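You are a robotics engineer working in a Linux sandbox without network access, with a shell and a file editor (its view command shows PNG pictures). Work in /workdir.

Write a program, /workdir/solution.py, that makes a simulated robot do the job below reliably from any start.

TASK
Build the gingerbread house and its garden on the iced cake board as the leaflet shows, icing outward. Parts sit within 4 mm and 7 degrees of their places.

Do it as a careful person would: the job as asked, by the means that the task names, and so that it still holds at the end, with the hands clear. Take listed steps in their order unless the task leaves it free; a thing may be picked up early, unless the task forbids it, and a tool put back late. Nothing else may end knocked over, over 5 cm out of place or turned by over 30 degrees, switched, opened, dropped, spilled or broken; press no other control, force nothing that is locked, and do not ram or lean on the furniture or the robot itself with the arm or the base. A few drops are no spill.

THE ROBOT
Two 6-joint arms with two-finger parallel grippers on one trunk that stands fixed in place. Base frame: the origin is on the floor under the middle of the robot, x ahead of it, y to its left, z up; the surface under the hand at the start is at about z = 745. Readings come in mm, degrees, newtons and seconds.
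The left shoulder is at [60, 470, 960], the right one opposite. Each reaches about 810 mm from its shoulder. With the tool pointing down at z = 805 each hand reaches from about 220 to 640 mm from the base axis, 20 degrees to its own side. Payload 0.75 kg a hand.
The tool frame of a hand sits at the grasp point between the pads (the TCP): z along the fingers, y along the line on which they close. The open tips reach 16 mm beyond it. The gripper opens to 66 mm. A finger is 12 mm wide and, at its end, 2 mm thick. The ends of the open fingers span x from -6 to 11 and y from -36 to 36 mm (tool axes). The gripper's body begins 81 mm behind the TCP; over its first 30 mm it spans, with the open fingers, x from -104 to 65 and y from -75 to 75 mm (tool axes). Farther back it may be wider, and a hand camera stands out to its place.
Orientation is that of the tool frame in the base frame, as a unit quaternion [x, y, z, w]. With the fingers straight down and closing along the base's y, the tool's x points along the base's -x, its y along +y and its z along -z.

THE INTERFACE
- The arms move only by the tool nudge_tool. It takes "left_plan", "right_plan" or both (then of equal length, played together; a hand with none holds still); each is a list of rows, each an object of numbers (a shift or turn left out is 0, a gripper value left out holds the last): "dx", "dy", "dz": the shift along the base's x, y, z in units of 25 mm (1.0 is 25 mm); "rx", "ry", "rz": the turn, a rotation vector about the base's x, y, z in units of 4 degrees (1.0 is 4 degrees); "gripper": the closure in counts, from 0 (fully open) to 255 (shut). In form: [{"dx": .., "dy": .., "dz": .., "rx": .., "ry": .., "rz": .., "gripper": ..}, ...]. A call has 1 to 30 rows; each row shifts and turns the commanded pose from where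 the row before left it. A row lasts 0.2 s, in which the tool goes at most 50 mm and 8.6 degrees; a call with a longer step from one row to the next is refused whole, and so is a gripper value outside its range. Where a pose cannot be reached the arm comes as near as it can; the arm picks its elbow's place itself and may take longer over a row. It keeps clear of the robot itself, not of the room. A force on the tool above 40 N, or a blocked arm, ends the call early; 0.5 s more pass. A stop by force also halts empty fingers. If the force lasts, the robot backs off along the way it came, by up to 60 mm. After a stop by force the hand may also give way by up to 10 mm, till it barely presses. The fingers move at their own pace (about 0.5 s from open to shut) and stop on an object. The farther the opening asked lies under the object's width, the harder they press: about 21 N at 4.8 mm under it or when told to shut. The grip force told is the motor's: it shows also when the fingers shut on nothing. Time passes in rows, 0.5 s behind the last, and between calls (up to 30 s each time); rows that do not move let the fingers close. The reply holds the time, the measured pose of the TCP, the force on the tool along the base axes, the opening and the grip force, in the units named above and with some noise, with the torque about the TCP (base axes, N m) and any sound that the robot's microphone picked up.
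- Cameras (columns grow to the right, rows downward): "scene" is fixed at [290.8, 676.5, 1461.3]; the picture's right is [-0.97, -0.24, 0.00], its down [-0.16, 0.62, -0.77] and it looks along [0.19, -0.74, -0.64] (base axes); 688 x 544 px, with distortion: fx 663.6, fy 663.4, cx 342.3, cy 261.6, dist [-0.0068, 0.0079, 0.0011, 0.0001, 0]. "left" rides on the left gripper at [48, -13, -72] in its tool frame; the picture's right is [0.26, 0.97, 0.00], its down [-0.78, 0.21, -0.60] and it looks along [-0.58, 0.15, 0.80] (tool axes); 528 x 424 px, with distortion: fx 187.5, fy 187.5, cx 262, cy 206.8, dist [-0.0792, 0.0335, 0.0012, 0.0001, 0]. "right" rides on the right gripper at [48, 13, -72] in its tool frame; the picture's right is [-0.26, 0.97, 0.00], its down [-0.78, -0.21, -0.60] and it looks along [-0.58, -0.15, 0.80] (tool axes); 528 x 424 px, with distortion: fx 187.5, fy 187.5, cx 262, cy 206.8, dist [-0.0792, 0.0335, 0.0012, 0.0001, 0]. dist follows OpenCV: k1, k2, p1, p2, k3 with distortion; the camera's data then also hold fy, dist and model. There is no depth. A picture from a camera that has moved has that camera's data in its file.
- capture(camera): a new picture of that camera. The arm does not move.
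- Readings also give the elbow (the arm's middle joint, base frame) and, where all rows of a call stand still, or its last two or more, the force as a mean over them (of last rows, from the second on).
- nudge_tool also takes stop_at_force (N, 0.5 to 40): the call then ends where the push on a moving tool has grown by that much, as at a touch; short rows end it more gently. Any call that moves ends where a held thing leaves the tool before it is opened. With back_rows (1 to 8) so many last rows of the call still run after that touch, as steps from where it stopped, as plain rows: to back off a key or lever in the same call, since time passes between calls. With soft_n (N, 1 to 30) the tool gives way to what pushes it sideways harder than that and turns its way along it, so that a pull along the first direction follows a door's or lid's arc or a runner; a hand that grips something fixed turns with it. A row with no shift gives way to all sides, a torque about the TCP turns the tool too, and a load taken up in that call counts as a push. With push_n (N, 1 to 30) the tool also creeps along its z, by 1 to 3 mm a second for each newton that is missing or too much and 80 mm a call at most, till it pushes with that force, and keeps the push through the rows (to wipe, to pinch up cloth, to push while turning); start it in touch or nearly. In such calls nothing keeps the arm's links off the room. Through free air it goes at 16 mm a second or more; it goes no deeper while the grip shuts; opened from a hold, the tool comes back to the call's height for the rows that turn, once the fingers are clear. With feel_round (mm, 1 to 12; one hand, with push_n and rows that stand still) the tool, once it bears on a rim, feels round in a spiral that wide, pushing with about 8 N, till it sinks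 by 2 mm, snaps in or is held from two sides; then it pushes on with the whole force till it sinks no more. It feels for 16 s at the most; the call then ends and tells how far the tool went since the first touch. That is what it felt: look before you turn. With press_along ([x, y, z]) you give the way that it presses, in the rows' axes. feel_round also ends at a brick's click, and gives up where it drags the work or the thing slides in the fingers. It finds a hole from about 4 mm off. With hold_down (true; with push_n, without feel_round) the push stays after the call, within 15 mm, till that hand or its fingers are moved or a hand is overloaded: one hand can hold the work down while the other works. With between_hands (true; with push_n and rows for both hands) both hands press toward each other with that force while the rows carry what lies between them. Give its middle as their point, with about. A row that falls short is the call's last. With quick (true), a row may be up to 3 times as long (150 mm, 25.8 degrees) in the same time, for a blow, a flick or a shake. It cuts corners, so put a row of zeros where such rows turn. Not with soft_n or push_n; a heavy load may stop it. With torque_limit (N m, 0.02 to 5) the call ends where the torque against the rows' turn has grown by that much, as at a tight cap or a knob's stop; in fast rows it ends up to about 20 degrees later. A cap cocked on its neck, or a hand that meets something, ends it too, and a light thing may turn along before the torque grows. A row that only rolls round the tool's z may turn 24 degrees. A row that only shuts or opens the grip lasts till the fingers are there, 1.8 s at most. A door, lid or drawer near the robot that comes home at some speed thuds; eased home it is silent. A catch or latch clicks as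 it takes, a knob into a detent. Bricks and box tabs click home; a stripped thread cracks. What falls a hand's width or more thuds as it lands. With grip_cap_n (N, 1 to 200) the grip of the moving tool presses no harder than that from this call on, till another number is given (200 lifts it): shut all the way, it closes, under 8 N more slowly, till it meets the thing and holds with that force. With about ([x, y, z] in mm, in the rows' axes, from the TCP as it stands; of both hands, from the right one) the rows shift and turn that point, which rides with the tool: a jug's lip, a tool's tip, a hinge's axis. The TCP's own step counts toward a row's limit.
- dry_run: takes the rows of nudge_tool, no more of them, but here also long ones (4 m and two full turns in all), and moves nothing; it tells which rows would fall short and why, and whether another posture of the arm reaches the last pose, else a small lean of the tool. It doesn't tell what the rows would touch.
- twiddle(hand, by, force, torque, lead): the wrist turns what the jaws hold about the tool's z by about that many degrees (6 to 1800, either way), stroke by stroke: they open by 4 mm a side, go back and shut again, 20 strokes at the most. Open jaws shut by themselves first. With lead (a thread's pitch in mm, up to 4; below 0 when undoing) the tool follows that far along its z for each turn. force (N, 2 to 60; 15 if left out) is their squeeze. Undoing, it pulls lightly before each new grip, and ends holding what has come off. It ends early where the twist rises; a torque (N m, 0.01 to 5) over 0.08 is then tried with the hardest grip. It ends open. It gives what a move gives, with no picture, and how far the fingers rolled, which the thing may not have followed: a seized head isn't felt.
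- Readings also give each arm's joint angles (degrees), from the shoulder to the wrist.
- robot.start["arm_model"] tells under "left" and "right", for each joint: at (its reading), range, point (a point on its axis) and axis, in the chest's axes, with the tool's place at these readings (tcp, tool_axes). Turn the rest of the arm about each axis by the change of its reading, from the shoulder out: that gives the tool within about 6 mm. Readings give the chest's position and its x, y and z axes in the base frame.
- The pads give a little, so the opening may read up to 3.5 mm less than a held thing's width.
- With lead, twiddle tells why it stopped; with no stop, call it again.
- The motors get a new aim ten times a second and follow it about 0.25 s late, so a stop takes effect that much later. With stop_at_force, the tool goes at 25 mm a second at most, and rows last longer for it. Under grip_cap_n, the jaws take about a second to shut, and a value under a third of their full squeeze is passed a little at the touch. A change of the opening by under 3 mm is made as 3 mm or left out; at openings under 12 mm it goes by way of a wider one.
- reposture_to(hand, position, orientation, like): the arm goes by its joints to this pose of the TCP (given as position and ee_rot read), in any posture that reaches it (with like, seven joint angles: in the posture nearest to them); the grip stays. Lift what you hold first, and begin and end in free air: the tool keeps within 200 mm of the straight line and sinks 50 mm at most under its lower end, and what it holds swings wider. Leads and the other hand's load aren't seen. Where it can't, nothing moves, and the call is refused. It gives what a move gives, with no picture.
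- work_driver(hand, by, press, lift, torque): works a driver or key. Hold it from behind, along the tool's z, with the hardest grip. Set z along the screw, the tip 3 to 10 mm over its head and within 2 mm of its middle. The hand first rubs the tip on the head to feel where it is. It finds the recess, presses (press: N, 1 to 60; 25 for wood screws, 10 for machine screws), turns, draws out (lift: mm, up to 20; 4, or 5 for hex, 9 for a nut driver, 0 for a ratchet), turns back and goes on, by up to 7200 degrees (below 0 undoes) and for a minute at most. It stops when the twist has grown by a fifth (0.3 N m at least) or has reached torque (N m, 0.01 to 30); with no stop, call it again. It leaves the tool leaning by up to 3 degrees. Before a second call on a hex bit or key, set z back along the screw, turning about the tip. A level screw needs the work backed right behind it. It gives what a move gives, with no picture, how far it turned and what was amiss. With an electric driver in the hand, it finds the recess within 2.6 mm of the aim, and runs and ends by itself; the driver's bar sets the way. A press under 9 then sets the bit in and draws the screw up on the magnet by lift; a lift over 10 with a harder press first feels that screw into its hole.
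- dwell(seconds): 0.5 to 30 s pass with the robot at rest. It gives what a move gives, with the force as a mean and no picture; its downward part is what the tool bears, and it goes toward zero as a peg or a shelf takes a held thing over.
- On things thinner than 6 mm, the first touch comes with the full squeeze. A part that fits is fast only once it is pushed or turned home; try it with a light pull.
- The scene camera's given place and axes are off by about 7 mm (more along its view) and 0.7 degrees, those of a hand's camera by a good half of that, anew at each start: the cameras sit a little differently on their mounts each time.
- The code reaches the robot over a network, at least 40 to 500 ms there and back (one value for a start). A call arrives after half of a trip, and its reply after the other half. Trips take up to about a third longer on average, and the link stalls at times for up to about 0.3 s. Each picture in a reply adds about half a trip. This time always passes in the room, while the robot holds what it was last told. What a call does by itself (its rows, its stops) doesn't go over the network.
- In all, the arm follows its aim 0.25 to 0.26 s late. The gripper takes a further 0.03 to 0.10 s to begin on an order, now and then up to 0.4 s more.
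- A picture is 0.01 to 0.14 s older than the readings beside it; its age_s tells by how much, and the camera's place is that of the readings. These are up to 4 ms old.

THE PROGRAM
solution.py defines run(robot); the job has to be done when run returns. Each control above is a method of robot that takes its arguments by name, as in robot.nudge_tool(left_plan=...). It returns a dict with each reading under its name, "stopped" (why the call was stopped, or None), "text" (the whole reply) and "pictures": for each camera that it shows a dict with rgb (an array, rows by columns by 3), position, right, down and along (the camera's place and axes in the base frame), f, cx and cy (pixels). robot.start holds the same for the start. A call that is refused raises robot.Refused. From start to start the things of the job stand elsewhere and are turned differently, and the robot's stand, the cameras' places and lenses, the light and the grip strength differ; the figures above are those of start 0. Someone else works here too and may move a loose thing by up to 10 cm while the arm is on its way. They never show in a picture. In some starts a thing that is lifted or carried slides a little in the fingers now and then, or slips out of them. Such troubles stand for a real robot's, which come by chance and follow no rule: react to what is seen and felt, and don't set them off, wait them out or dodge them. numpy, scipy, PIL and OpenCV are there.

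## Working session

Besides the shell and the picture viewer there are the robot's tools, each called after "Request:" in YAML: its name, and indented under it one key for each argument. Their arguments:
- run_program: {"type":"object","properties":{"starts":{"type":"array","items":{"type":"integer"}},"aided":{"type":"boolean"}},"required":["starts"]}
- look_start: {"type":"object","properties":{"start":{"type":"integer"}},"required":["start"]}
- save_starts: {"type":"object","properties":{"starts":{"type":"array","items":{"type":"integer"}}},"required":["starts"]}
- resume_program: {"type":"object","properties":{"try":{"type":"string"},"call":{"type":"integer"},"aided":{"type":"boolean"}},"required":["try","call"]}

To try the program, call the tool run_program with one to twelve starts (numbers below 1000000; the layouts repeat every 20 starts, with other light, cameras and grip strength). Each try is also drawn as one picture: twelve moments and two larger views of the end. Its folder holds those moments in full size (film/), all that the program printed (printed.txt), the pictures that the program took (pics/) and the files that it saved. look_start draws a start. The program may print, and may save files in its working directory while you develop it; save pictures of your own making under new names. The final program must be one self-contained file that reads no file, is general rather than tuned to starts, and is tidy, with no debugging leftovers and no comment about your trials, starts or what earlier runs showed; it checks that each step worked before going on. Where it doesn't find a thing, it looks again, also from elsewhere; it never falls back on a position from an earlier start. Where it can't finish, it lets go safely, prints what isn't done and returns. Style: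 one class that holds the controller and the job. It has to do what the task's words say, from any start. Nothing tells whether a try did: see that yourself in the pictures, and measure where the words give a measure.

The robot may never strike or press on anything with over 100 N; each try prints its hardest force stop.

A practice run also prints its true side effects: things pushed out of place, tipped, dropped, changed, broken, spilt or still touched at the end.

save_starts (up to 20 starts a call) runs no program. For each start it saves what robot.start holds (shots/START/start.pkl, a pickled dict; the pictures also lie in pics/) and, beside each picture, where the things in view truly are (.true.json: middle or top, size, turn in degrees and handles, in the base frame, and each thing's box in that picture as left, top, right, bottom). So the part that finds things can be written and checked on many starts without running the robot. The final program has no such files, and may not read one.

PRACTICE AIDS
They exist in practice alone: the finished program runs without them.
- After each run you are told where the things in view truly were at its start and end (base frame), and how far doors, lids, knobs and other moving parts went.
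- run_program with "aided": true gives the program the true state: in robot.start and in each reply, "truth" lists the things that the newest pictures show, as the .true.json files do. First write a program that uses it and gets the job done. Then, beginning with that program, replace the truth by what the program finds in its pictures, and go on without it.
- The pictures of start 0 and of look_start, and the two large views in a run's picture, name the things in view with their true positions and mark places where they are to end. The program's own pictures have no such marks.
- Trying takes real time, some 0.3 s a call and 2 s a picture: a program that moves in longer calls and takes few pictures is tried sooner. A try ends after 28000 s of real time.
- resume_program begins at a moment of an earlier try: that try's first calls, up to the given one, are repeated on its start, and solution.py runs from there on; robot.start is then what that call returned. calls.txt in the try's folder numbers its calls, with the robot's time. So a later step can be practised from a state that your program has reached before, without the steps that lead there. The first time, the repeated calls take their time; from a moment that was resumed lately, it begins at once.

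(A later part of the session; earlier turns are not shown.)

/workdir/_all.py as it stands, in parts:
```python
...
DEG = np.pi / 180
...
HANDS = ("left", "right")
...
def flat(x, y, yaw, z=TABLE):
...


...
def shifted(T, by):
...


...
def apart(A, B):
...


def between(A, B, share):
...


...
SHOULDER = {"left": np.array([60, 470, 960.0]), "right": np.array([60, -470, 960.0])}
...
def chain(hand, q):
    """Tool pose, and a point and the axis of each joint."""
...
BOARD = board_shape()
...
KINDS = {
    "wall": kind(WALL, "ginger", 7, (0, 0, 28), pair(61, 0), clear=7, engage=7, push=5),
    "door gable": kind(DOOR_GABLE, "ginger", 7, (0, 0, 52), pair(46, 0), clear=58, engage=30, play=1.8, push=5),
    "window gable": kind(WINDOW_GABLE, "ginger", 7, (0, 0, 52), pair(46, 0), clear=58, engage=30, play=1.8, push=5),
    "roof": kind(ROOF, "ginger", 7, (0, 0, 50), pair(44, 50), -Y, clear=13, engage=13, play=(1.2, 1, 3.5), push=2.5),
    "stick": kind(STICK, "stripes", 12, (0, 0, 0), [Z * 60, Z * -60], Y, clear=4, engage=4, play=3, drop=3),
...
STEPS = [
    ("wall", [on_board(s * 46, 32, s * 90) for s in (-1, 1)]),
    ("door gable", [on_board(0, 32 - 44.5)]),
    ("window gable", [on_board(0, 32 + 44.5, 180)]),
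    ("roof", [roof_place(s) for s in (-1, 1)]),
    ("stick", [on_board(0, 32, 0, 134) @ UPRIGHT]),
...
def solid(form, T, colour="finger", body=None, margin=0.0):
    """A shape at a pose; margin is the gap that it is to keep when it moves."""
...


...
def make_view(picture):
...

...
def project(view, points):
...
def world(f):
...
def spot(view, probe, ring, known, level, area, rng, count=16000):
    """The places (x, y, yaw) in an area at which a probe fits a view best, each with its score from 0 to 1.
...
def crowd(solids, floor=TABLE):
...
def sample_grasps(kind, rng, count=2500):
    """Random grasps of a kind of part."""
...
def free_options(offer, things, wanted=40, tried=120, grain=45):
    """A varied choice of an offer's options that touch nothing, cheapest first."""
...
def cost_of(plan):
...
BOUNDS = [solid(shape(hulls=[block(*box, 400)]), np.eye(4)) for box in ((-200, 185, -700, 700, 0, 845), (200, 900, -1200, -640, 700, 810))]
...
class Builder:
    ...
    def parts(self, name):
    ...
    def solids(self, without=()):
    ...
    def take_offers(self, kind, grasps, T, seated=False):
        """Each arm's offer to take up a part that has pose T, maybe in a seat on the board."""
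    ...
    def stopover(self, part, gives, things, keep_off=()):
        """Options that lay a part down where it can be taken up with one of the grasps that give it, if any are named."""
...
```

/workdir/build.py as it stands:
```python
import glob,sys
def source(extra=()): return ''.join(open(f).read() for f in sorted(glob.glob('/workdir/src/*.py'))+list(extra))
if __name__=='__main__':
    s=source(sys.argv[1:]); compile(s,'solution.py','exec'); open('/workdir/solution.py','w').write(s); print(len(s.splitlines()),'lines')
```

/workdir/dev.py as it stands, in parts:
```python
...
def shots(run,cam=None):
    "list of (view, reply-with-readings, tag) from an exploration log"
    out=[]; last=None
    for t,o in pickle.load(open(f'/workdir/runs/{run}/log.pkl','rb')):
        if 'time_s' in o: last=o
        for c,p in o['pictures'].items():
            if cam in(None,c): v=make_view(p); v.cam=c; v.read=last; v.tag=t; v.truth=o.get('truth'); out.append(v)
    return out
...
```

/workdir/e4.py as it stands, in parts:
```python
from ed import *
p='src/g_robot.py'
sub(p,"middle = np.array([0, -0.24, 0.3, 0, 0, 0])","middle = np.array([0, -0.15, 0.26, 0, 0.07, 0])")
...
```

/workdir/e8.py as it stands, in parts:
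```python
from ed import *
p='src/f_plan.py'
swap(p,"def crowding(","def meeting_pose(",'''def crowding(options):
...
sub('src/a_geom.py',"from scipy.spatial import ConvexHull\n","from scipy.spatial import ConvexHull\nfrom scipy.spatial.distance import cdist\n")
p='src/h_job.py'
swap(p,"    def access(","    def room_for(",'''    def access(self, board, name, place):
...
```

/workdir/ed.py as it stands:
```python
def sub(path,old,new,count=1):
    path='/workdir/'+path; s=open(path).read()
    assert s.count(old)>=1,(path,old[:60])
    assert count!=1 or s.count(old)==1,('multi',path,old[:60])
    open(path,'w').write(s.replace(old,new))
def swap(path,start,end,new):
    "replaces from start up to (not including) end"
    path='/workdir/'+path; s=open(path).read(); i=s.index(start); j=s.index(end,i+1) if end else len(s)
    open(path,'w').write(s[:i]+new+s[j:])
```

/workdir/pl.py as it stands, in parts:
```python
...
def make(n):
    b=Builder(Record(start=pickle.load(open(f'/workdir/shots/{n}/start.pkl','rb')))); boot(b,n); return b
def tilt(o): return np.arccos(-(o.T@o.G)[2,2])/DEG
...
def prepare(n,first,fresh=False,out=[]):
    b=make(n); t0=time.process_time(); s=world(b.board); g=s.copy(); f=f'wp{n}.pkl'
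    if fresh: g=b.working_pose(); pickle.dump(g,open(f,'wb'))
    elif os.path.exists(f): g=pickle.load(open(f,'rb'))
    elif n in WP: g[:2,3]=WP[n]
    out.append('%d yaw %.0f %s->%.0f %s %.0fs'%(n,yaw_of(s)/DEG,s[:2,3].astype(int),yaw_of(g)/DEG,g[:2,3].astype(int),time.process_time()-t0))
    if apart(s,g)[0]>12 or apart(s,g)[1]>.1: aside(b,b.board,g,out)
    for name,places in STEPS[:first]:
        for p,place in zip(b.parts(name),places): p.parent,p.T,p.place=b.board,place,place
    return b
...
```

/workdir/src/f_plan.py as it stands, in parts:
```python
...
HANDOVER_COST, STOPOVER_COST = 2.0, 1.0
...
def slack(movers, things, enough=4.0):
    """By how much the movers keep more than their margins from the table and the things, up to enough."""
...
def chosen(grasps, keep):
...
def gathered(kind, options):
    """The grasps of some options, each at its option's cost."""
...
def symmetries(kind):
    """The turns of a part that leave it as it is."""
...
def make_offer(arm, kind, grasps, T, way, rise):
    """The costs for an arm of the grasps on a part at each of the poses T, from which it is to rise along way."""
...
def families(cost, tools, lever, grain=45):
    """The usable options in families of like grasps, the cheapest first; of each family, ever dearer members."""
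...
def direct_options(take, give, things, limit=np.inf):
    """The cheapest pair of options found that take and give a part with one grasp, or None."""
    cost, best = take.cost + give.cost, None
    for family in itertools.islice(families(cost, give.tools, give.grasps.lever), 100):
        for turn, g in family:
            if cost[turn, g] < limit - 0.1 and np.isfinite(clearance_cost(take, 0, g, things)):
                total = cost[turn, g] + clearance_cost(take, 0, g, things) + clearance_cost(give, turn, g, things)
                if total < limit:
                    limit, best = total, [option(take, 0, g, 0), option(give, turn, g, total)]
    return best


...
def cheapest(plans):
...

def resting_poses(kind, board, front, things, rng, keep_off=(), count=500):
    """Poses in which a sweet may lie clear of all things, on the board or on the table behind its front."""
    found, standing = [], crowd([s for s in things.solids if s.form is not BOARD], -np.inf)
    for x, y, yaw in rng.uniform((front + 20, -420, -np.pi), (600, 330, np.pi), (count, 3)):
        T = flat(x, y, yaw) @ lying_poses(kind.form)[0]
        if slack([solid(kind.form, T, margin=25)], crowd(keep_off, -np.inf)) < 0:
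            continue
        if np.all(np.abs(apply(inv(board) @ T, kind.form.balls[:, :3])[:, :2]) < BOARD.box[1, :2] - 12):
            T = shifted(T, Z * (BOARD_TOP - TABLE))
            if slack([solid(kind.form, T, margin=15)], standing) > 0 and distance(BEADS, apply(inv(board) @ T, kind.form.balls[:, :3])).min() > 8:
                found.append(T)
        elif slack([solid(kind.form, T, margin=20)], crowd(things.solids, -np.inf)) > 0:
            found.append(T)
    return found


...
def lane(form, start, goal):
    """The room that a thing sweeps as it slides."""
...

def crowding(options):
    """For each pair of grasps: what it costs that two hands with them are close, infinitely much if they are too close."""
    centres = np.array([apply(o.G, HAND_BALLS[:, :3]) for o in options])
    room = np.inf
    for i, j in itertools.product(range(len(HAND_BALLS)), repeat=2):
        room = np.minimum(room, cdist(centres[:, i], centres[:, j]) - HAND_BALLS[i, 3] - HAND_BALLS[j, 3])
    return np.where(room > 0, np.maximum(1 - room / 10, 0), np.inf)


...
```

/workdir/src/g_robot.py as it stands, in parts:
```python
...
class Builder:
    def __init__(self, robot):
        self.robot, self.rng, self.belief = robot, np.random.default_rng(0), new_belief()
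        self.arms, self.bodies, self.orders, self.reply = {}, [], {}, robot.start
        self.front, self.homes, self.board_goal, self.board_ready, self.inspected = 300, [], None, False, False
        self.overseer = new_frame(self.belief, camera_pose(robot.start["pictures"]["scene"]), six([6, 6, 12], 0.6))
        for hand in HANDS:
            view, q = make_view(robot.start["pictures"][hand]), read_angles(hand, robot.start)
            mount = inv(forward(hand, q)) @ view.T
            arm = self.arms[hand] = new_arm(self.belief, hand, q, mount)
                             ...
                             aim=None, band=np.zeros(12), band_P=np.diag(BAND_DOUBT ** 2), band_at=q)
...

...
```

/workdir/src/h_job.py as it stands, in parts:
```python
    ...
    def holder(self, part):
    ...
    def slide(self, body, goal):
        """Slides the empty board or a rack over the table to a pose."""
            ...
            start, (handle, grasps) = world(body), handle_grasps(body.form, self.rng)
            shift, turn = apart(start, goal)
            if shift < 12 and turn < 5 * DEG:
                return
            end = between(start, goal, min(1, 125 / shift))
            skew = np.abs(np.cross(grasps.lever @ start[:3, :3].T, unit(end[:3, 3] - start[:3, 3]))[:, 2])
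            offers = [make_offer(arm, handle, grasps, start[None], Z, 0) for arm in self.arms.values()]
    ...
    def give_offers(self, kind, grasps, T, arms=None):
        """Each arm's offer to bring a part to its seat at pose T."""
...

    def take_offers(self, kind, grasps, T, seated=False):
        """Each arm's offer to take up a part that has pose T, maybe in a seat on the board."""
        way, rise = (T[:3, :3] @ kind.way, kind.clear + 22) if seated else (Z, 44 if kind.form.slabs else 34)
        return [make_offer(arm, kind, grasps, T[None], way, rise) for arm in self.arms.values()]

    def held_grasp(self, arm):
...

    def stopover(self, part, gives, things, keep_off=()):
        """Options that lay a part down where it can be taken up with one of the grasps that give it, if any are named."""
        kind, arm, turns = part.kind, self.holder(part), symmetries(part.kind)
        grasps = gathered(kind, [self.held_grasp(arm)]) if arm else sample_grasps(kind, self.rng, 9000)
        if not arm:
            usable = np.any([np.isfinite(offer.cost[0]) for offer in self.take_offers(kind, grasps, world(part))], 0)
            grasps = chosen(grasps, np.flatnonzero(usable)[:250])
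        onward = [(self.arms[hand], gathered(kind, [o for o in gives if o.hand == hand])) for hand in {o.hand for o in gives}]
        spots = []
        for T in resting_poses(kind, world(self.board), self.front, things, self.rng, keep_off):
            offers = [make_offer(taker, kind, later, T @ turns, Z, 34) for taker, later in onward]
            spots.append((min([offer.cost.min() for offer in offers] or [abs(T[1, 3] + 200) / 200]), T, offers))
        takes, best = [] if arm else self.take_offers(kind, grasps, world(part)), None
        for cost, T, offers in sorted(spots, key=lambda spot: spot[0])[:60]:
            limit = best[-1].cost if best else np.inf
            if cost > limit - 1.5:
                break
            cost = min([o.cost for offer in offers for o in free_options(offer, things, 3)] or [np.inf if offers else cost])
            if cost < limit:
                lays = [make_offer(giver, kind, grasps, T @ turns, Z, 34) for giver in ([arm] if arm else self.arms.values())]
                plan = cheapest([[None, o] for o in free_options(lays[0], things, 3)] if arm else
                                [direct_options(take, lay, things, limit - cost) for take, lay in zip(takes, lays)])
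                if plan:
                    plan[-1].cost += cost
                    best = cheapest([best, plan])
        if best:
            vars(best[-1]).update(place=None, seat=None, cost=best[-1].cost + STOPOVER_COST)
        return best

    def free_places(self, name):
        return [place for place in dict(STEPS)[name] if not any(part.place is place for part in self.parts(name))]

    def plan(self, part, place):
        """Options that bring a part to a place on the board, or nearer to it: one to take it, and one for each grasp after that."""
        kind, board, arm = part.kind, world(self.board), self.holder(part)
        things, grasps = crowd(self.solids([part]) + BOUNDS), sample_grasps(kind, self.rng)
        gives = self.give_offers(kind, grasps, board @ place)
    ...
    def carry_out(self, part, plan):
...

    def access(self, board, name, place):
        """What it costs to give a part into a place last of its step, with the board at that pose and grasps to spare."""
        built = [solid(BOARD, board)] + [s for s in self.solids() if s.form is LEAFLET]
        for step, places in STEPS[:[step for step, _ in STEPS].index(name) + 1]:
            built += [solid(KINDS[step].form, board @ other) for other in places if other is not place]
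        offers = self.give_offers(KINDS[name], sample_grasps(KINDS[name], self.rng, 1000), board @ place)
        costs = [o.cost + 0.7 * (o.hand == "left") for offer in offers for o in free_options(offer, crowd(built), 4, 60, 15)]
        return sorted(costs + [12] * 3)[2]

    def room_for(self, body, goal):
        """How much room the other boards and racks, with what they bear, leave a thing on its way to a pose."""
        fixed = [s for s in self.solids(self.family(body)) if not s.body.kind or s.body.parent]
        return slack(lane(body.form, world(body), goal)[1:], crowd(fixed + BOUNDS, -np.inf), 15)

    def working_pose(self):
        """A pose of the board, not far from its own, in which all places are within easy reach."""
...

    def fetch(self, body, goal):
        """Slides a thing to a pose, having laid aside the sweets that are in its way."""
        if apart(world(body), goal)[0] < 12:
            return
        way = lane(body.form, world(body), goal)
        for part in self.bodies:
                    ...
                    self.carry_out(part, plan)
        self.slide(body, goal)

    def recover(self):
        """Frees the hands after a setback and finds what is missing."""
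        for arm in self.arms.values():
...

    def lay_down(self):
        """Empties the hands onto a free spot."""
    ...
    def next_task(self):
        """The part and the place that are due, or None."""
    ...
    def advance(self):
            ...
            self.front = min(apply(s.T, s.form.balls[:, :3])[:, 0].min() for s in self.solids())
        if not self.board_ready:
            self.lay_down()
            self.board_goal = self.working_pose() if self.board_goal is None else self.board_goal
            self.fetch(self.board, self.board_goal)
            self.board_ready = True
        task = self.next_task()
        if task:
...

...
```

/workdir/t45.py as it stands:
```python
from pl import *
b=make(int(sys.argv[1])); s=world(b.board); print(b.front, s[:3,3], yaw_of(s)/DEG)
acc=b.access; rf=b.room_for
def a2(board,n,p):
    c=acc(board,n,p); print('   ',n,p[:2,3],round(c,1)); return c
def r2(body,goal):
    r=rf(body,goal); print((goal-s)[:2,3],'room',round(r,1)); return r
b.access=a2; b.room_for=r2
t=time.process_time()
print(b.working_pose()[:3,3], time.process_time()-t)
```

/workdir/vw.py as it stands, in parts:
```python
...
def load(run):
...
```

```bash
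cd /workdir && kill -- -$(cat /tmp/bash_jobs.1000/c55e41827e87/pid); python - <<'E'
from ed import *
swap('src/h_job.py','    def access(self','    def room_for(', '''    def access(self, board, name, place):
        """What it costs to give a part into a place last of its step, with the board at that pose and grasps to spare."""
        kind, built, costs = KINDS[name], [solid(BOARD, board)], [12] * 3
        for step, places in STEPS[:[step for step, _ in STEPS].index(name) + 1]:
            built += [solid(KINDS[step].form, board @ other) for other in places if other is not place]
        if id(place) not in self.studies:
            self.studies[id(place)] = sample_grasps(kind, self.rng, 1500 if kind.form.slabs else 250), {hand: {} for hand in HANDS}
        grasps, checked = self.studies[id(place)]
        for offer in self.give_offers(kind, grasps, board @ place):
            offer.checked = checked[offer.arm.hand]
            costs += [o.cost + 0.7 * (o.hand == "left") for o in free_options(offer, crowd(built), 4, 60, 15)]
        return sorted(costs)[2]

''')
sub('src/g_robot.py','self.arms, self.bodies, self.orders, self.reply = {}, [], {}, robot.start','self.arms, self.bodies, self.orders, self.studies, self.reply = {}, [], {}, {}, robot.start')
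E
OMP_NUM_THREADS=1 python -m cProfile -s cumtime pl.py w f11 l0 16 2>&1 | head -30
```

```text
16 yaw 164 [480  22]->179 [378  82] 18s 18s
         8206675 function calls (8185759 primitive calls) in 18.733 seconds

   Ordered by: cumulative time

   ncalls  tottime  percall  cumtime  percall filename:lineno(function)
    414/1    0.004    0.000   18.734   18.734 {built-in method builtins.exec}
        1    0.001    0.001   18.734   18.734 pl.py:1(<module>)
        1    0.000    0.000   18.109   18.109 pl.py:29(prepare)
        1    0.015    0.015   17.706   17.706 _all.py:2298(working_pose)
      122    0.009    0.000   15.013    0.123 _all.py:2280(access)
      244    0.061    0.000   12.926    0.053 _all.py:1224(free_options)
    31244    0.134    0.000   12.099    0.000 _all.py:1188(clearance_cost)
     6393    0.614    0.000   12.086    0.002 _all.py:1087(slack)
    54622    0.995    0.000   10.887    0.000 _all.py:326(room_between)
    51873    1.164    0.000    5.983    0.000 _all.py:310(distance)
   200689    1.584    0.000    3.492    0.000 _all.py:251(box_distance)
      519    0.010    0.000    2.648    0.005 _all.py:2293(room_for)
    37862    1.325    0.000    2.270    0.000 _all.py:300(segment_distance)
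   752009    2.254    0.000    2.254    0.000 {method 'reduce' of 'numpy.ufunc' objects}
   201321    0.831    0.000    1.906    0.000 _linalg.py:2623(norm)
      122    0.003    0.000    1.416    0.012 _all.py:2194(give_offers)
      244    0.113    0.000    1.395    0.006 _all.py:1176(make_offer)
     6601    0.810    0.000    1.336    0.000 _all.py:120(inverse)
   312442    0.458    0.000    1.321    0.000 fromnumeric.py:69(_wrapreduction)
      732    0.133    0.000    1.140    0.002 _all.py:1102(strain)
       63    0.003    0.000    1.097    0.017 __init__.py:1(<module>)
     5869    0.103    0.000    1.054    0.000 _all.py:576(arm_solids)
   182614    0.210    0.000    0.957    0.000 fromnumeric.py:2338(sum)
   132748    0.912    0.000    0.945    0.000 _all.py:58(apply)
```

```bash
cd /workdir && python - <<'E'
from ed import *
sub('src/h_job.py','''        if not self.board_ready:
            self.lay_down()
            self.board_goal = self.working_pose() if self.board_goal is None else self.board_goal
            self.fetch(self.board, self.board_goal)
            self.board_ready = True
''','''        while self.board_moves:
            self.lay_down()
            self.board_goal = self.working_pose() if self.board_goal is None else self.board_goal
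            moved = self.fetch(self.board, self.board_goal)
            self.board_goal, self.board_moves = None, (self.board_moves - 1) * moved
''')
sub('src/g_robot.py','self.front, self.homes, self.board_goal, self.board_ready, self.inspected = 300, [], None, False, False','self.front, self.homes, self.board_goal, self.board_moves, self.inspected = 300, [], None, 3, False')
sub('src/h_job.py','''        """Slides a thing to a pose, having laid aside the sweets that are in its way."""
        if apart(world(body), goal)[0] < 12:
            return
''','''        """Slides a thing to a pose, having laid aside the sweets that are in its way; tells whether it had to."""
        if arrived(world(body), goal):
            return False
''')
sub('src/h_job.py','''        self.slide(body, goal)

''','''        self.slide(body, goal)
        return True

''')
sub('src/h_job.py','''            shift, turn = apart(start, goal)
            if shift < 12 and turn < 5 * DEG:
                return
            end = between(start, goal, min(1, 125 / shift))
''','''            if arrived(start, goal):
                return
            end = between(start, goal, 125 / max(apart(start, goal)[0], 125))
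''')
sub('src/f_plan.py','''def crowding(options):''','''def arrived(T, goal):
    shift, turn = apart(T, goal)
    return shift < 12 and turn < 5 * DEG


def crowding(options):''')
E
grep -n "board_ready" *.py src/*.py | grep -v "^solution\|^_all" ; cat > /tmp/a.sh <<'E'
cd /workdir; export OMP_NUM_THREADS=1
python pl.py $1 $2 $3 0 2 4 6 8 10 12 14 16 18 > /tmp/o1.txt 2>&1 &
python pl.py $1 $2 $3 1 3 5 7 9 11 13 15 17 19 > /tmp/o2.txt 2>&1
wait
cat /tmp/o1.txt /tmp/o2.txt
E
time bash /tmp/a.sh w f11 l0
```

```text
0 yaw -4 [506 -51]->-19 [415 -81] 21s 21s
2 yaw -99 [513 -57]->-99 [513 -57] 5s 5s
4 yaw 86 [448  34]->86 [341  34] 27s 28s
6 yaw 8 [434 -19]->-7 [387 -79] 20s aside 21s
8 yaw 91 [534  25]->91 [381  85] 31s aside 32s
10 yaw -178 [482  63]->-178 [363  63] 22s 22s
12 yaw 104 [444 -25]->104 [351 -55] 30s 30s
14 yaw 88 [582 -45]->88 [582 -45] 33s 33s
16 yaw 164 [480  22]->179 [378  82] 14s 14s
18 yaw -88 [ 510 -134]->-88 [ 486 -134] 10s 10s
1 yaw 180 [452  55]->180 [417 115] 16s 17s
3 yaw -90 [ 488 -112]->-90 [ 488 -112] 4s 4s
5 yaw -167 [452  86]->-152 [452  86] 14s 14s
7 yaw -30 [502 -19]->-45 [438 -19] 21s 21s
9 yaw 2 [431  -3]->-13 [388 -63] 20s aside aside 21s
11 yaw -87 [503  12]->-87 [503  12] 7s 7s
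13 yaw 169 [429 -84]->169 [380 -84] 14s 15s
15 yaw 90 [531 -94]->105 [ 356 -124] 42s aside aside 43s
17 yaw -122 [484  46]->-122 [484  46] 10s 10s
19 yaw 108 [447  30]->108 [362  30] 16s 16s
real	3m39.197s
user	6m25.037s
sys	0m0.996s
```

```bash
cd /workdir && OMP_NUM_THREADS=1 python t45.py 14 2>&1 > /tmp/o3.txt; head -12 /tmp/o3.txt; grep -v "room -" /tmp/o3.txt | grep -A4 "\[-19[0-9]\|\[-22[0-9]\|\[-16[0-9]" | head -60
```

```text
326.2745174300119 [582. -45. 758.] 87.99346106671472
    stick [ 0. 32.] 0.9
    green tree [-115.  -20.] 0.7
    green tree [115. -20.] 12
    white tree [-115.  -20.] 2.3
    white tree [115. -20.] 12
    lollipop [-40. -48.] 12
    lollipop [ 40. -48.] 12
    red gumdrop [-70. -84.] 12
    yellow gumdrop [  0. -84.] 12
    green gumdrop [ 70. -84.] 12
[-28.   0.] room 15.0
[-167.8    0. ] room 15.0
    lollipop [-40. -48.] 1.4
    green tree [115. -20.] 2.1
    white tree [115. -20.] 2.6
    white tree [-115.  -20.] 2.3
--
[-167.8   30. ] room 15.0
    lollipop [ 40. -48.] 12
[-28.  90.] room 15.0
    lollipop [ 40. -48.] 12
[-28.  90.] room 15.0
--
[-167.8   60. ] room 15.0
    lollipop [ 40. -48.] 12
[-83.9  60. ] room 15.0
    lollipop [ 40. -48.] 12
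[-83.9  60. ] room 15.0
--
[-167.8   90. ] room 11.2
    lollipop [-40. -48.] 12
[-111.8    0. ] room 3.9
    lollipop [-40. -48.] 1.4
    lollipop [ 40. -48.] 12
--
[-195.7    0. ] room 15.0
    lollipop [-40. -48.] 1.0
    lollipop [ 40. -48.] 2.6
    white tree [115. -20.] 2.6
    green tree [115. -20.] 2.1
--
[-195.7   30. ] room 15.0
    yellow gumdrop [  0. -84.] 12
[  0. 120.] room 8.8
    yellow gumdrop [  0. -84.] 12
[  0. 120.] room 15.0
--
[-195.7   60. ] room 15.0
    yellow gumdrop [  0. -84.] 12
[-111.8   60. ] room 15.0
    yellow gumdrop [  0. -84.] 12
[-111.8   60. ] room 15.0
--
[-195.7   90. ] room 12.2
    yellow gumdrop [  0. -84.] 12
[-139.8    0. ] room 2.5
[-139.8    0. ] room 11.8
    yellow gumdrop [  0. -84.] 12
--
[-167.8    0. ] room 1.0
[-167.8    0. ] room 14.9
    yellow gumdrop [  0. -84.] 12
[-83.9  30. ] room 15.0
    yellow gumdrop [  0. -84.] 12
[-83.9  30. ] room 15.0
--
[-167.8   30. ] room 15.0
    yellow gumdrop [  0. -84.] 12
[-167.8   30. ] room 15.0
    yellow gumdrop [  0. -84.] 12
[-28.  90.] room 15.0
```

```bash
cd /workdir && cat > t44.py <<'E'
from pl import *
b=make(14); s=world(b.board)
name,place=STEPS[9][0],STEPS[9][1][0]
for mv in ((-195,0,0),(-195,-30,0),(-168,0,0),(-195,60,0)):
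  board=shifted(s,np.array([*mv[:2],0]))@flat(0,0,mv[2]*DEG,0)
  built=[solid(BOARD,board)]
  for step, places in STEPS[:10]:
    built += [solid(KINDS[step].form, board @ other) for other in places if other is not place]
  for cnt,tried in ((250,60),(250,200),(1000,60),(1000,200),(2500,120)):
    t=time.process_time(); kind=KINDS[name]
    offs=b.give_offers(kind,sample_grasps(kind,b.rng,cnt),board@place)
    print(mv,cnt,tried,round(b.room_for(b.board,board)),[[(round(float(o.cost),1),int(tilt(o))) for o in free_options(offer,crowd(built),4,tried,15)] for offer in offs],round(time.process_time()-t,1))
E
OMP_NUM_THREADS=1 python t44.py
```

```text
(-195, 0, 0) 250 60 15 [[], [(1.4, 10), (1.5, 15)]] 1.9
(-195, 0, 0) 250 200 15 [[], [(1.3, 10), (1.5, 15)]] 1.9
(-195, 0, 0) 1000 60 15 [[], [(1.3, 11), (1.5, 13), (1.9, 18)]] 1.5
(-195, 0, 0) 1000 200 15 [[], [(1.4, 11), (2.0, 18), (2.4, 18)]] 2.3
(-195, 0, 0) 2500 120 15 [[], [(1.4, 12), (1.4, 14), (1.5, 14), (1.5, 13)]] 2.5
(-195, -30, 0) 250 60 -7 [[], [(1.2, 14), (1.6, 14), (1.6, 16)]] 1.6
(-195, -30, 0) 250 200 -7 [[], [(0.7, 5), (1.2, 15), (1.5, 14), (1.8, 17)]] 1.3
(-195, -30, 0) 1000 60 -7 [[], [(1.2, 13), (1.2, 14), (1.2, 18), (1.2, 15)]] 0.9
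(-195, -30, 0) 1000 200 -7 [[], [(1.2, 13), (1.2, 14), (1.2, 14), (1.2, 14)]] 0.9
(-195, -30, 0) 2500 120 -7 [[], [(1.1, 13), (1.2, 14), (1.2, 14), (1.2, 14)]] 1.1
(-168, 0, 0) 250 60 15 [[], []] 1.0
(-168, 0, 0) 250 200 15 [[], []] 1.0
(-168, 0, 0) 1000 60 15 [[], [(3.1, 18)]] 1.3
(-168, 0, 0) 1000 200 15 [[], [(3.0, 17)]] 1.4
(-168, 0, 0) 2500 120 15 [[], []] 1.7
(-195, 60, 0) 250 60 15 [[], []] 1.2
(-195, 60, 0) 250 200 15 [[], []] 1.4
(-195, 60, 0) 1000 60 15 [[], []] 1.5
(-195, 60, 0) 1000 200 15 [[], []] 1.8
(-195, 60, 0) 2500 120 15 [[], []] 2.1
```

```bash
cd /workdir && python - <<'E'
from ed import *
sub('src/h_job.py','        return sorted(costs)[2]\n','        return sorted(costs)[:3] @ np.array([0.55, 0.3, 0.15])\n')
sub('src/h_job.py','1500 if kind.form.slabs else 250','1500 if kind.form.slabs else 600')
E
time bash /tmp/a.sh w f11 l0
```

```text
0 yaw -4 [506 -51]->-4 [ 415 -111] 32s 32s
2 yaw -99 [513 -57]->-99 [513 -57] 5s 5s
4 yaw 86 [448  34]->86 [323 -56] 42s aside 42s
6 yaw 8 [434 -19]->8 [371 -79] 23s aside 23s
8 yaw 91 [534  25]->91 [381  55] 51s aside 51s
10 yaw -178 [482  63]->-178 [403  93] 15s 15s
12 yaw 104 [444 -25]->104 [351 -55] 37s 37s
14 yaw 88 [582 -45]->88 [386 -45] 41s aside aside 42s
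16 yaw 164 [480  22]->179 [378  82] 18s 19s
18 yaw -88 [ 510 -134]->-88 [ 510 -134] 4s 4s
1 yaw 180 [452  55]->180 [417 115] 20s 20s
3 yaw -90 [ 488 -112]->-90 [ 488 -112] 5s 6s
5 yaw -167 [452  86]->-167 [419  86] 16s 16s
7 yaw -30 [502 -19]->-30 [395 -19] 20s 20s
9 yaw 2 [431  -3]->2 [374 -63] 13s aside aside 14s
11 yaw -87 [503  12]->-87 [503  12] 4s 5s
13 yaw 169 [429 -84]->-176 [ 364 -114] 60s 61s
15 yaw 90 [531 -94]->90 [356 -94] 32s aside aside 33s
17 yaw -122 [484  46]->-122 [484  46] 5s 5s
19 yaw 108 [447  30]->108 [362  30] 30s 30s
real	4m35.016s
user	8m2.360s
sys	0m1.484s
```

```bash
cd /workdir && cat > t46.py <<'E'
import cv2,json,numpy as np,pickle
from dev import *
ims=[]
for n in (4,14):
    st=pickle.load(open(f'shots/{n}/start.pkl','rb')); v=make_view(st['pictures']['scene']); im=st['pictures']['scene']['rgb'][...,::-1].copy()
    for x in (150,200,250,300):
        p=project(v,np.array([(x,y,745.) for y in np.linspace(-700,450,30)])); cv2.polylines(im,[p.astype(np.int32)],False,(0,0,255),1); cv2.putText(im,str(x),tuple(p[22].astype(int)),0,.4,(255,0,0))
    ims.append(im)
cv2.imwrite('v/o.png',np.hstack(ims))
E
python t46.py
```

```text
(no output)
```

View /workdir/v/o.png

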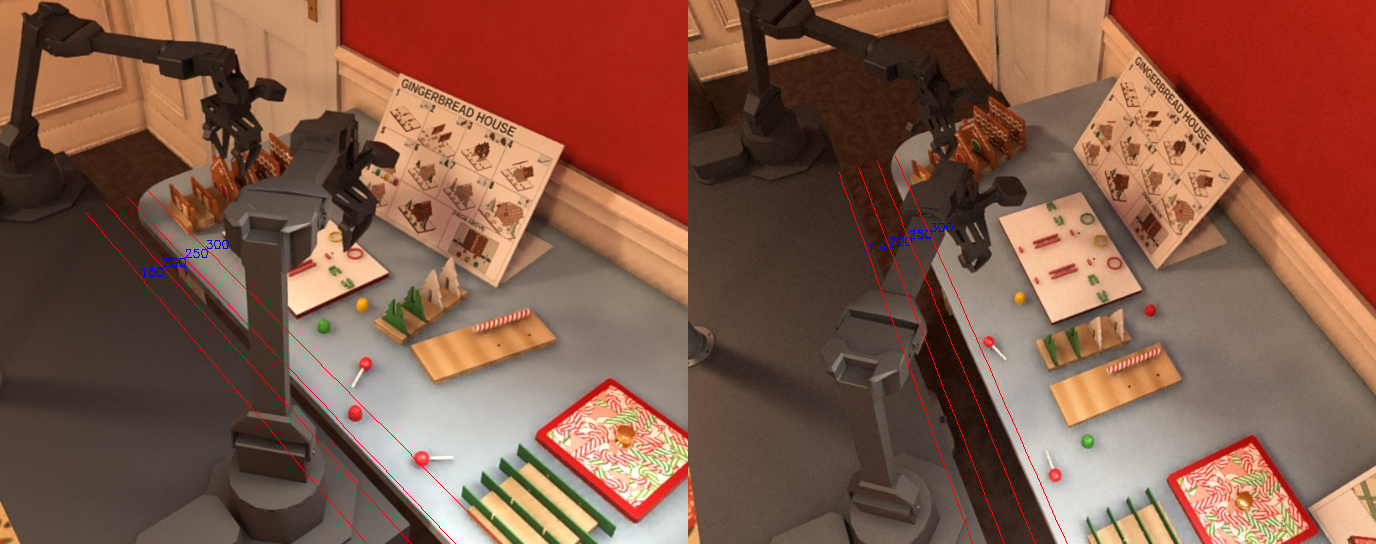

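```bash
cd /workdir && time bash /tmp/a.sh f7
```

```text
0 yaw -4 [506 -51]->-4 [ 415 -111] 0s lo:R1 lo:R1 re:R1 ye:R1 gr:R1 10s
2 yaw -99 [513 -57]->-99 [513 -57] 0s lo:R1 lo:R1 re:R1 ye:R1 gr:R1 7s
4 yaw 86 [448  34]->86 [323 -56] 0s aside lo:R3 lo:R1 re:R1 ye:R1 gr:R2 10s
6 yaw 8 [434 -19]->8 [371 -79] 0s aside lo:R1 FAILlo FAILlo FAILlo re:R1 ye:R1 gr:R1 27s
8 yaw 91 [534  25]->91 [381  55] 0s aside via3 via4 lo:R3 FAILlo FAILlo via5 re:R1 via3 ye:L2 via3 gr:L1 45s
10 yaw -178 [482  63]->-178 [403  93] 0s via3 lo:L4 via3 via3 lo:L1 via2 re:L2 via2 ye:L1 via2 via2 gr:L1 37s
12 yaw 104 [444 -25]->104 [351 -55] 0s lo:R2 via3 lo:R1 re:R1 ye:R1 gr:R2 14s
14 yaw 88 [582 -45]->88 [386 -45] 0s aside aside via3 lo:R2 lo:R2 re:R3 ye:R1 via3 gr:L1 19s
16 yaw 164 [480  22]->179 [378  82] 0s via4 via5 lo:L1 lo:L2 via3 via2 re:L1 via4 via3 ye:L2 via3 via2 gr:L1 48s
18 yaw -88 [ 510 -134]->-88 [ 510 -134] 0s FAILlo FAILlo lo:R7 lo:R0 re:R1 ye:R1 gr:R1 19s
1 yaw 180 [452  55]->180 [417 115] 0s via2 lo:L1 via3 lo:L2 via2 re:L1 via2 via2 ye:L1 via2 gr:L1 32s
3 yaw -90 [ 488 -112]->-90 [ 488 -112] 0s lo:R3 via3 lo:R1 re:R1 ye:R1 gr:R1 13s
5 yaw -167 [452  86]->-167 [419  86] 0s via2 lo:L1 via3 lo:L1 via2 re:L1 via3 ye:L1 via3 gr:L2 27s
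7 yaw -30 [502 -19]->-30 [395 -19] 0s lo:R1 via3 lo:R1 re:R1 ye:R1 gr:R1 12s
9 yaw 2 [431  -3]->2 [374 -63] 0s aside aside lo:R1 lo:R1 re:R1 ye:R1 gr:R1 8s
11 yaw -87 [503  12]->-87 [503  12] 0s FAILlo FAILlo FAILlo lo:R4 via3 re:L1 ye:R1 gr:R1 26s
13 yaw 169 [429 -84]->-176 [ 364 -114] 0s lo:R1 via2 lo:L1 re:R1 ye:R1 gr:R1 12s
15 yaw 90 [531 -94]->90 [356 -94] 0s aside aside lo:R1 lo:R2 re:R1 ye:R1 gr:R1 8s
17 yaw -122 [484  46]->-122 [484  46] 0s via1 lo:L1 lo:R1 via3 re:L1 via3 ye:L1 gr:R1 21s
19 yaw 108 [447  30]->108 [362  30] 0s via4 via4 lo:L1 via3 lo:L1 re:R1 via3 ye:L1 via3 gr:L1 38s
real	3m59.144s
user	7m9.230s
sys	0m2.201s
```

```bash
cd /workdir && cat > t47.py <<'E'
from pl import *
for n in map(int,sys.argv[1:]):
    b=prepare(n,7)
    for p in b.parts('lollipop'):
        k=p.kind; things=crowd(b.solids([p])+BOUNDS); g=sample_grasps(k,b.rng,9000); T=world(p)
        offs=b.take_offers(k,g,T)
        print(n,T[:3,3],T[:3,2].round(2),[(int(np.isfinite(o.cost).sum()),[(round(float(x.cost),1),int(tilt(x))) for x in free_options(o,things,5)]) for o in offs])
        pl=b.stopover(p,[],things); print('   aside',cost_of(pl))
        for place in STEPS[7][1]:
            gives=b.give_offers(k,sample_grasps(k,b.rng),world(b.board)@place); gives=[o for offer in gives for o in free_options(offer,things)]
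            print('   gives',len(gives),[ (o.hand[0],round(float(o.cost),1)) for o in gives[:3]],cost_of(b.stopover(p,gives,things)))
E
OMP_NUM_THREADS=1 python t47.py 6 8 > /tmp/o1.txt & OMP_NUM_THREADS=1 python t47.py 18 11 >/tmp/o2.txt; wait; cat /tmp/o1.txt /tmp/o2.txt; python top.py 6 8 18 11 >/dev/null
```

```text
6 [ 316.3 -275.1  756.5] [-0.4 -0.9  0.2] [(0, []), (674, [(0.0, 4), (0.0, 5), (0.1, 14), (0.4, 13), (0.4, 12)])]
   aside 1.3339115188511013
   gives 32 [('r', 0.1), ('r', 0.2), ('r', 0.2)] 1.8112910011166794
   gives 33 [('r', 0.2), ('r', 0.2), ('r', 0.3)] 1.8239046538798152
6 [ 714.7 -206.6  756.8] [-0.  -1.   0.2] [(0, []), (10, [])]
   aside 5.006604060209559
   gives 32 [('r', 0.1), ('r', 0.1), ('r', 0.2)] 7.236493630707094
   gives 35 [('r', 0.0), ('r', 0.2), ('r', 0.2)] inf
8 [ 375.2 -198.5  756. ] [0.9 0.4 0.2] [(0, []), (556, [(0.0, 2), (0.3, 9), (0.5, 13), (0.7, 13), (0.9, 15)])]
   aside 1.1201677727816737
   gives 14 [('l', 0.6), ('l', 0.9), ('l', 1.0)] 3.594592584889183
   gives 17 [('l', 0.1), ('l', 0.5), ('l', 0.5)] inf
8 [ 657.7 -198.6  756.8] [ 0.1 -1.   0.2] [(0, []), (135, [(1.3, 38), (1.5, 32), (2.0, 33), (2.6, 17), (2.7, 18)])]
   aside 3.2913153398739565
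   gives 16 [('l', 0.8), ('l', 1.1), ('l', 1.5)] 4.309525557820178
   gives 16 [('l', 0.1), ('l', 0.4), ('l', 0.4)] inf
18 [ 661.1 -194.2  756.8] [ 0.2 -1.   0.2] [(0, []), (81, [])]
   aside inf
   gives 76 [('l', 0.4), ('l', 0.4), ('l', 0.5)] inf
   gives 36 [('r', 0.2), ('r', 0.2), ('r', 0.2)] 4.594518931014628
18 [ 658.2 -295.9  756.8] [-0.7 -0.6  0.2] [(0, []), (385, [(0.1, 19), (0.1, 19), (0.1, 13), (0.7, 19), (1.2, 19)])]
   aside 1.691555983876967
   gives 78 [('l', 0.4), ('l', 0.4), ('l', 0.4)] 1.973850209971528
   gives 40 [('r', 0.2), ('r', 0.2), ('r', 0.3)] 1.8565331604536495
11 [654.8 -71.3 756.8] [-0.5 -0.9  0.2] [(0, []), (69, [])]
   aside inf
   gives 78 [('l', 0.1), ('l', 0.1), ('l', 0.1)] inf
   gives 80 [('l', 0.1), ('l', 0.2), ('l', 0.2)] inf
11 [ 694.4 -483.6  756.8] [ 0.5 -0.8  0.2] [(0, []), (209, [(0.4, 23), (0.5, 26), (0.6, 17), (0.7, 18), (1.2, 18)])]
   aside 1.5229190570702817
   gives 77 [('l', 0.1), ('l', 0.2), ('l', 0.2)] 2.0428919620510926
   gives 80 [('l', 0.2), ('l', 0.2), ('l', 0.4)] 2.039820137513166
```

View /workdir/v/o.png

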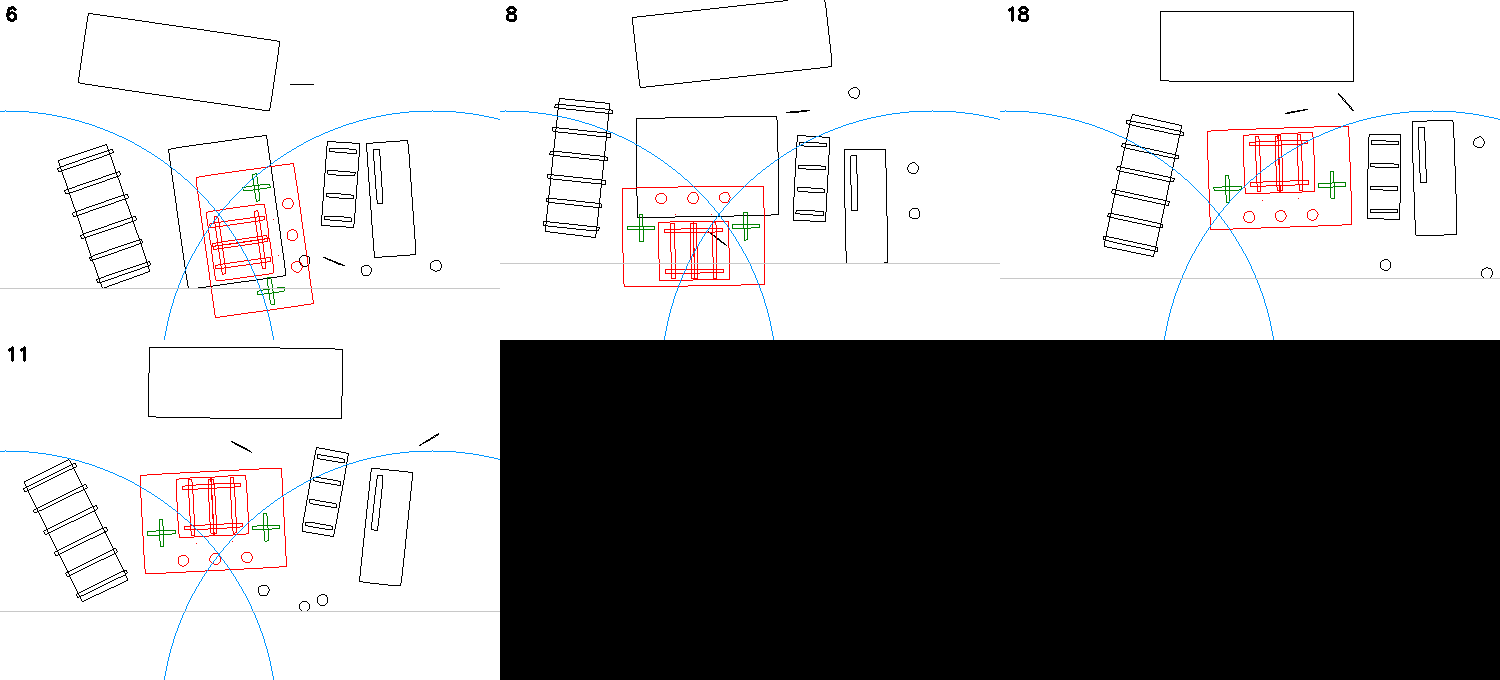

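```bash
cd /workdir && python - <<'E'
from ed import *
swap('src/h_job.py','    def stopover(self','    def free_places(', '''    def stopover(self, part, gives, things, keep_off=()):
        """Options that lay a part down where it can be taken up with one of the grasps that give it, or else by their hand at all.
        With no such grasps named, it goes in front of the right arm."""
        kind, arm, turns = part.kind, self.holder(part), symmetries(part.kind)
        grasps = gathered(kind, [self.held_grasp(arm)]) if arm else sample_grasps(kind, self.rng, 25000)
        givers, takes, best = [arm], [None], None
        if not arm:
            usable = np.isfinite([offer.cost[0] for offer in self.take_offers(kind, grasps, world(part))])
            givers = list(itertools.compress(self.arms.values(), usable.any(1)))
            grasps = chosen(grasps, np.flatnonzero(usable.any(0))[:250])
            takes = self.take_offers(kind, grasps, world(part), arms=givers)
        any_grasps = sample_grasps(kind, self.rng, 16)
        any_grasps.cost += 2 * STOPOVER_COST + 1
        onward = [(self.arms[hand], later) for hand in {o.hand for o in gives}
                  for later in (gathered(kind, [o for o in gives if o.hand == hand]), any_grasps)]
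        spots = []
        for T in resting_poses(kind, world(self.board), self.front, things, self.rng, keep_off) if givers else ():
            far = min(remoteness(giver.hand, T) for giver in givers) + min([remoteness(taker.hand, T) for taker, _ in onward] or [0])
            if far < 3:
                offers = [make_offer(taker, kind, later, T @ turns, Z, 34) for taker, later in onward]
                spots.append((far, min([offer.cost.min() for offer in offers] or [np.hypot(*T[:2, 3] - (380, -260)) / 150]), T, offers))
        for _, cost, T, offers in sorted(spots, key=lambda spot: spot[0] + spot[1])[:70]:
            limit = cost_of(best)
            if cost < limit - 1.5 and offers:
                cost = min([o.cost for offer in offers for o in free_options(offer, things, 3, 25)] or [np.inf])
            for giver, take in zip(givers, takes) if cost < limit - 1.5 else ():
                lay = make_offer(giver, kind, grasps, T @ turns, Z, 34)
                plan = direct_options(take, lay, things, limit - cost) if take else cheapest([None, o] for o in free_options(lay, things, 3))
                if plan:
                    plan[-1].cost += cost
                    best = cheapest([best, plan])
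        if best:
            vars(best[-1]).update(place=None, seat=None, cost=best[-1].cost + STOPOVER_COST)
        return best

''')
sub('src/h_job.py','''    def take_offers(self, kind, grasps, T, seated=False):''','''    def take_offers(self, kind, grasps, T, seated=False, arms=None):''')
sub('src/h_job.py','''        return [make_offer(arm, kind, grasps, T[None], way, rise) for arm in self.arms.values()]''','''        return [make_offer(arm, kind, grasps, T[None], way, rise) for arm in (self.arms.values() if arms is None else arms)]''')
sub('src/f_plan.py','''    for family in itertools.islice(families(cost, give.tools, give.grasps.lever), 100):
''','''    by_end = [families(cost, np.broadcast_to(end.tools, give.tools.shape), give.grasps.lever) for end in (give, take)]
    for family in itertools.chain(*[itertools.islice(each, 60) for each in by_end]):
''')
sub('src/f_plan.py','''def resting_poses(kind, board, front, things, rng, keep_off=(), count=500):''','''def remoteness(hand, T):
    """Roughly what it costs a hand that a pose lies beyond its reach from straight above."""
    return max(np.linalg.norm((T[:3, 3] - SHOULDER[hand])[:2]) - 580, 0) / 45


def resting_poses(kind, board, front, things, rng, keep_off=(), count=900):''')
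swap('src/h_job.py','    def fetch(self','    def recover(', '''    def sweets(self):
        return [body for body in self.bodies if body.kind and body.parent is None]

    def lay_aside(self, part, keep_off):
        plan = self.stopover(part, [], crowd(self.solids([part]) + BOUNDS), keep_off)
        if plan:
            self.carry_out(part, plan)

    def fetch(self, body, goal):
        """Slides a thing to a pose, having laid aside the sweets that are in its way; tells whether it had to."""
        if arrived(world(body), goal):
            return False
        way = lane(body.form, world(body), goal)
        for part in self.sweets():
            if slack([solid(part.form, world(part), margin=10)], crowd(way[1:], -np.inf)) < 0:
                self.lay_aside(part, way)
        self.slide(body, goal)
        return True

    def shut_in(self, part):
        """Whether the house and the trees will leave hardly a way to take up a loose sweet."""
        built = [solid(KINDS[name].form, world(self.board) @ place) for name, places in STEPS[:7] for place in places]
        things = crowd(built + [s for s in self.solids([part]) if s.body.parent is None])
        takes = self.take_offers(part.kind, sample_grasps(part.kind, self.rng), world(part))
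        return sum(len(free_options(take, things, 4)) for take in takes) < 4

    def prepare(self):
        """Slides the empty board to where its places are within reach, and takes away the sweets that the house would shut in."""
        self.lay_down()
        while self.board_moves:
            self.board_goal = self.working_pose() if self.board_goal is None else self.board_goal
            moved = self.fetch(self.board, self.board_goal)
            self.board_goal, self.board_moves = None, (self.board_moves - 1) * moved
        for part in self.sweets():
            if self.shut_in(part):
                self.lay_aside(part, [solid(BOARD, world(self.board))])
        self.prepared = True

''')
swap('src/h_job.py','        while self.board_moves:\n            self.lay_down()','        task = self.next_task()','''        if not self.prepared:
            self.prepare()
''')
sub('src/g_robot.py','self.front, self.homes, self.board_goal, self.board_moves, self.inspected = 300, [], None, 3, False','self.front, self.homes, self.board_goal, self.board_moves, self.prepared, self.inspected = 300, [], None, 3, False, False')
sub('pl.py','''    for name,places in STEPS[:first]:''','''    for p in b.sweets():
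        if first<=10 and b.shut_in(p):
            pl=b.stopover(p,[],crowd(b.solids([p])+BOUNDS),[solid(BOARD,world(b.board))]); out.append('early' if pl else 'NOEARLY'+p.name[:2])
            if pl: p.T=pl[-1].T
    for name,places in STEPS[:first]:''')
E
time bash /tmp/a.sh f7
```

```text
0 yaw -4 [506 -51]->-4 [ 415 -111] 0s lo:R0 lo:R0 re:R1 ye:R1 gr:R1 8s
2 yaw -99 [513 -57]->-99 [513 -57] 0s lo:R0 lo:R1 re:R1 ye:R1 gr:R1 9s
4 yaw 86 [448  34]->86 [323 -56] 0s aside via2 lo:R1 lo:R1 re:R1 ye:R1 gr:R1 14s
6 yaw 8 [434 -19]->8 [371 -79] 0s aside NOEARLYlo lo:R1 lo:R4 re:R1 ye:R1 gr:R1 12s
8 yaw 91 [534  25]->91 [381  55] 0s aside via7 via2 via3 via5 via3 lo:L2 re:R1 via5 ye:L5 via5 via2 gr:L1 55s
10 yaw -178 [482  63]->-178 [403  93] 0s via2 lo:L1 via2 lo:L1 via3 re:L2 via2 ye:L2 via2 gr:L2 44s
12 yaw 104 [444 -25]->104 [351 -55] 0s lo:R4 via3 lo:R2 re:R1 ye:R1 gr:R3 17s
14 yaw 88 [582 -45]->88 [386 -45] 0s aside aside via3 lo:R1 lo:R2 via2 re:R1 ye:R1 via3 gr:L1 49s
16 yaw 164 [480  22]->179 [378  82] 0s via3 lo:L2 lo:L1 via4 via2 re:L1 via3 via4 via3 via3 via2 gr:L1 96s
18 yaw -88 [ 510 -134]->-88 [ 510 -134] 0s early lo:R1 lo:R0 re:R1 ye:R1 gr:R1 12s
1 yaw 180 [452  55]->180 [417 115] 0s via2 lo:L1 via2 lo:L1 via2 re:L1 via2 ye:L2 via2 gr:L1 25s
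3 yaw -90 [ 488 -112]->-90 [ 488 -112] 0s lo:R1 via3 lo:R0 re:R1 ye:R1 gr:R1 11s
5 yaw -167 [452  86]->-167 [419  86] 0s via2 lo:L1 via3 lo:L1 via2 re:L1 via3 via2 ye:L1 via2 gr:L1 34s
7 yaw -30 [502 -19]->-30 [395 -19] 0s lo:R0 via2 lo:R1 re:R1 ye:R1 gr:R1 14s
9 yaw 2 [431  -3]->2 [374 -63] 0s aside aside lo:R1 lo:R1 re:R1 ye:R1 gr:R1 11s
11 yaw -87 [503  12]->-87 [503  12] 0s early lo:R1 via2 lo:R1 re:R2 ye:R1 gr:R1 21s
13 yaw 169 [429 -84]->-176 [ 364 -114] 0s via4 lo:R1 via2 lo:L1 re:R1 ye:R1 gr:R1 31s
15 yaw 90 [531 -94]->90 [356 -94] 0s aside aside lo:R4 lo:R1 re:R1 ye:R1 gr:R1 13s
17 yaw -122 [484  46]->-122 [484  46] 0s lo:R4 lo:R1 via2 re:L1 via2 ye:L1 gr:R1 27s
19 yaw 108 [447  30]->108 [362  30] 0s FAILlo FAILlo FAILlo via4 FAILlo via4 re:R1 via5 FAILye via3 via5 via3 gr:L1 127s
real	5m22.792s
user	10m27.972s
sys	0m2.072s
```

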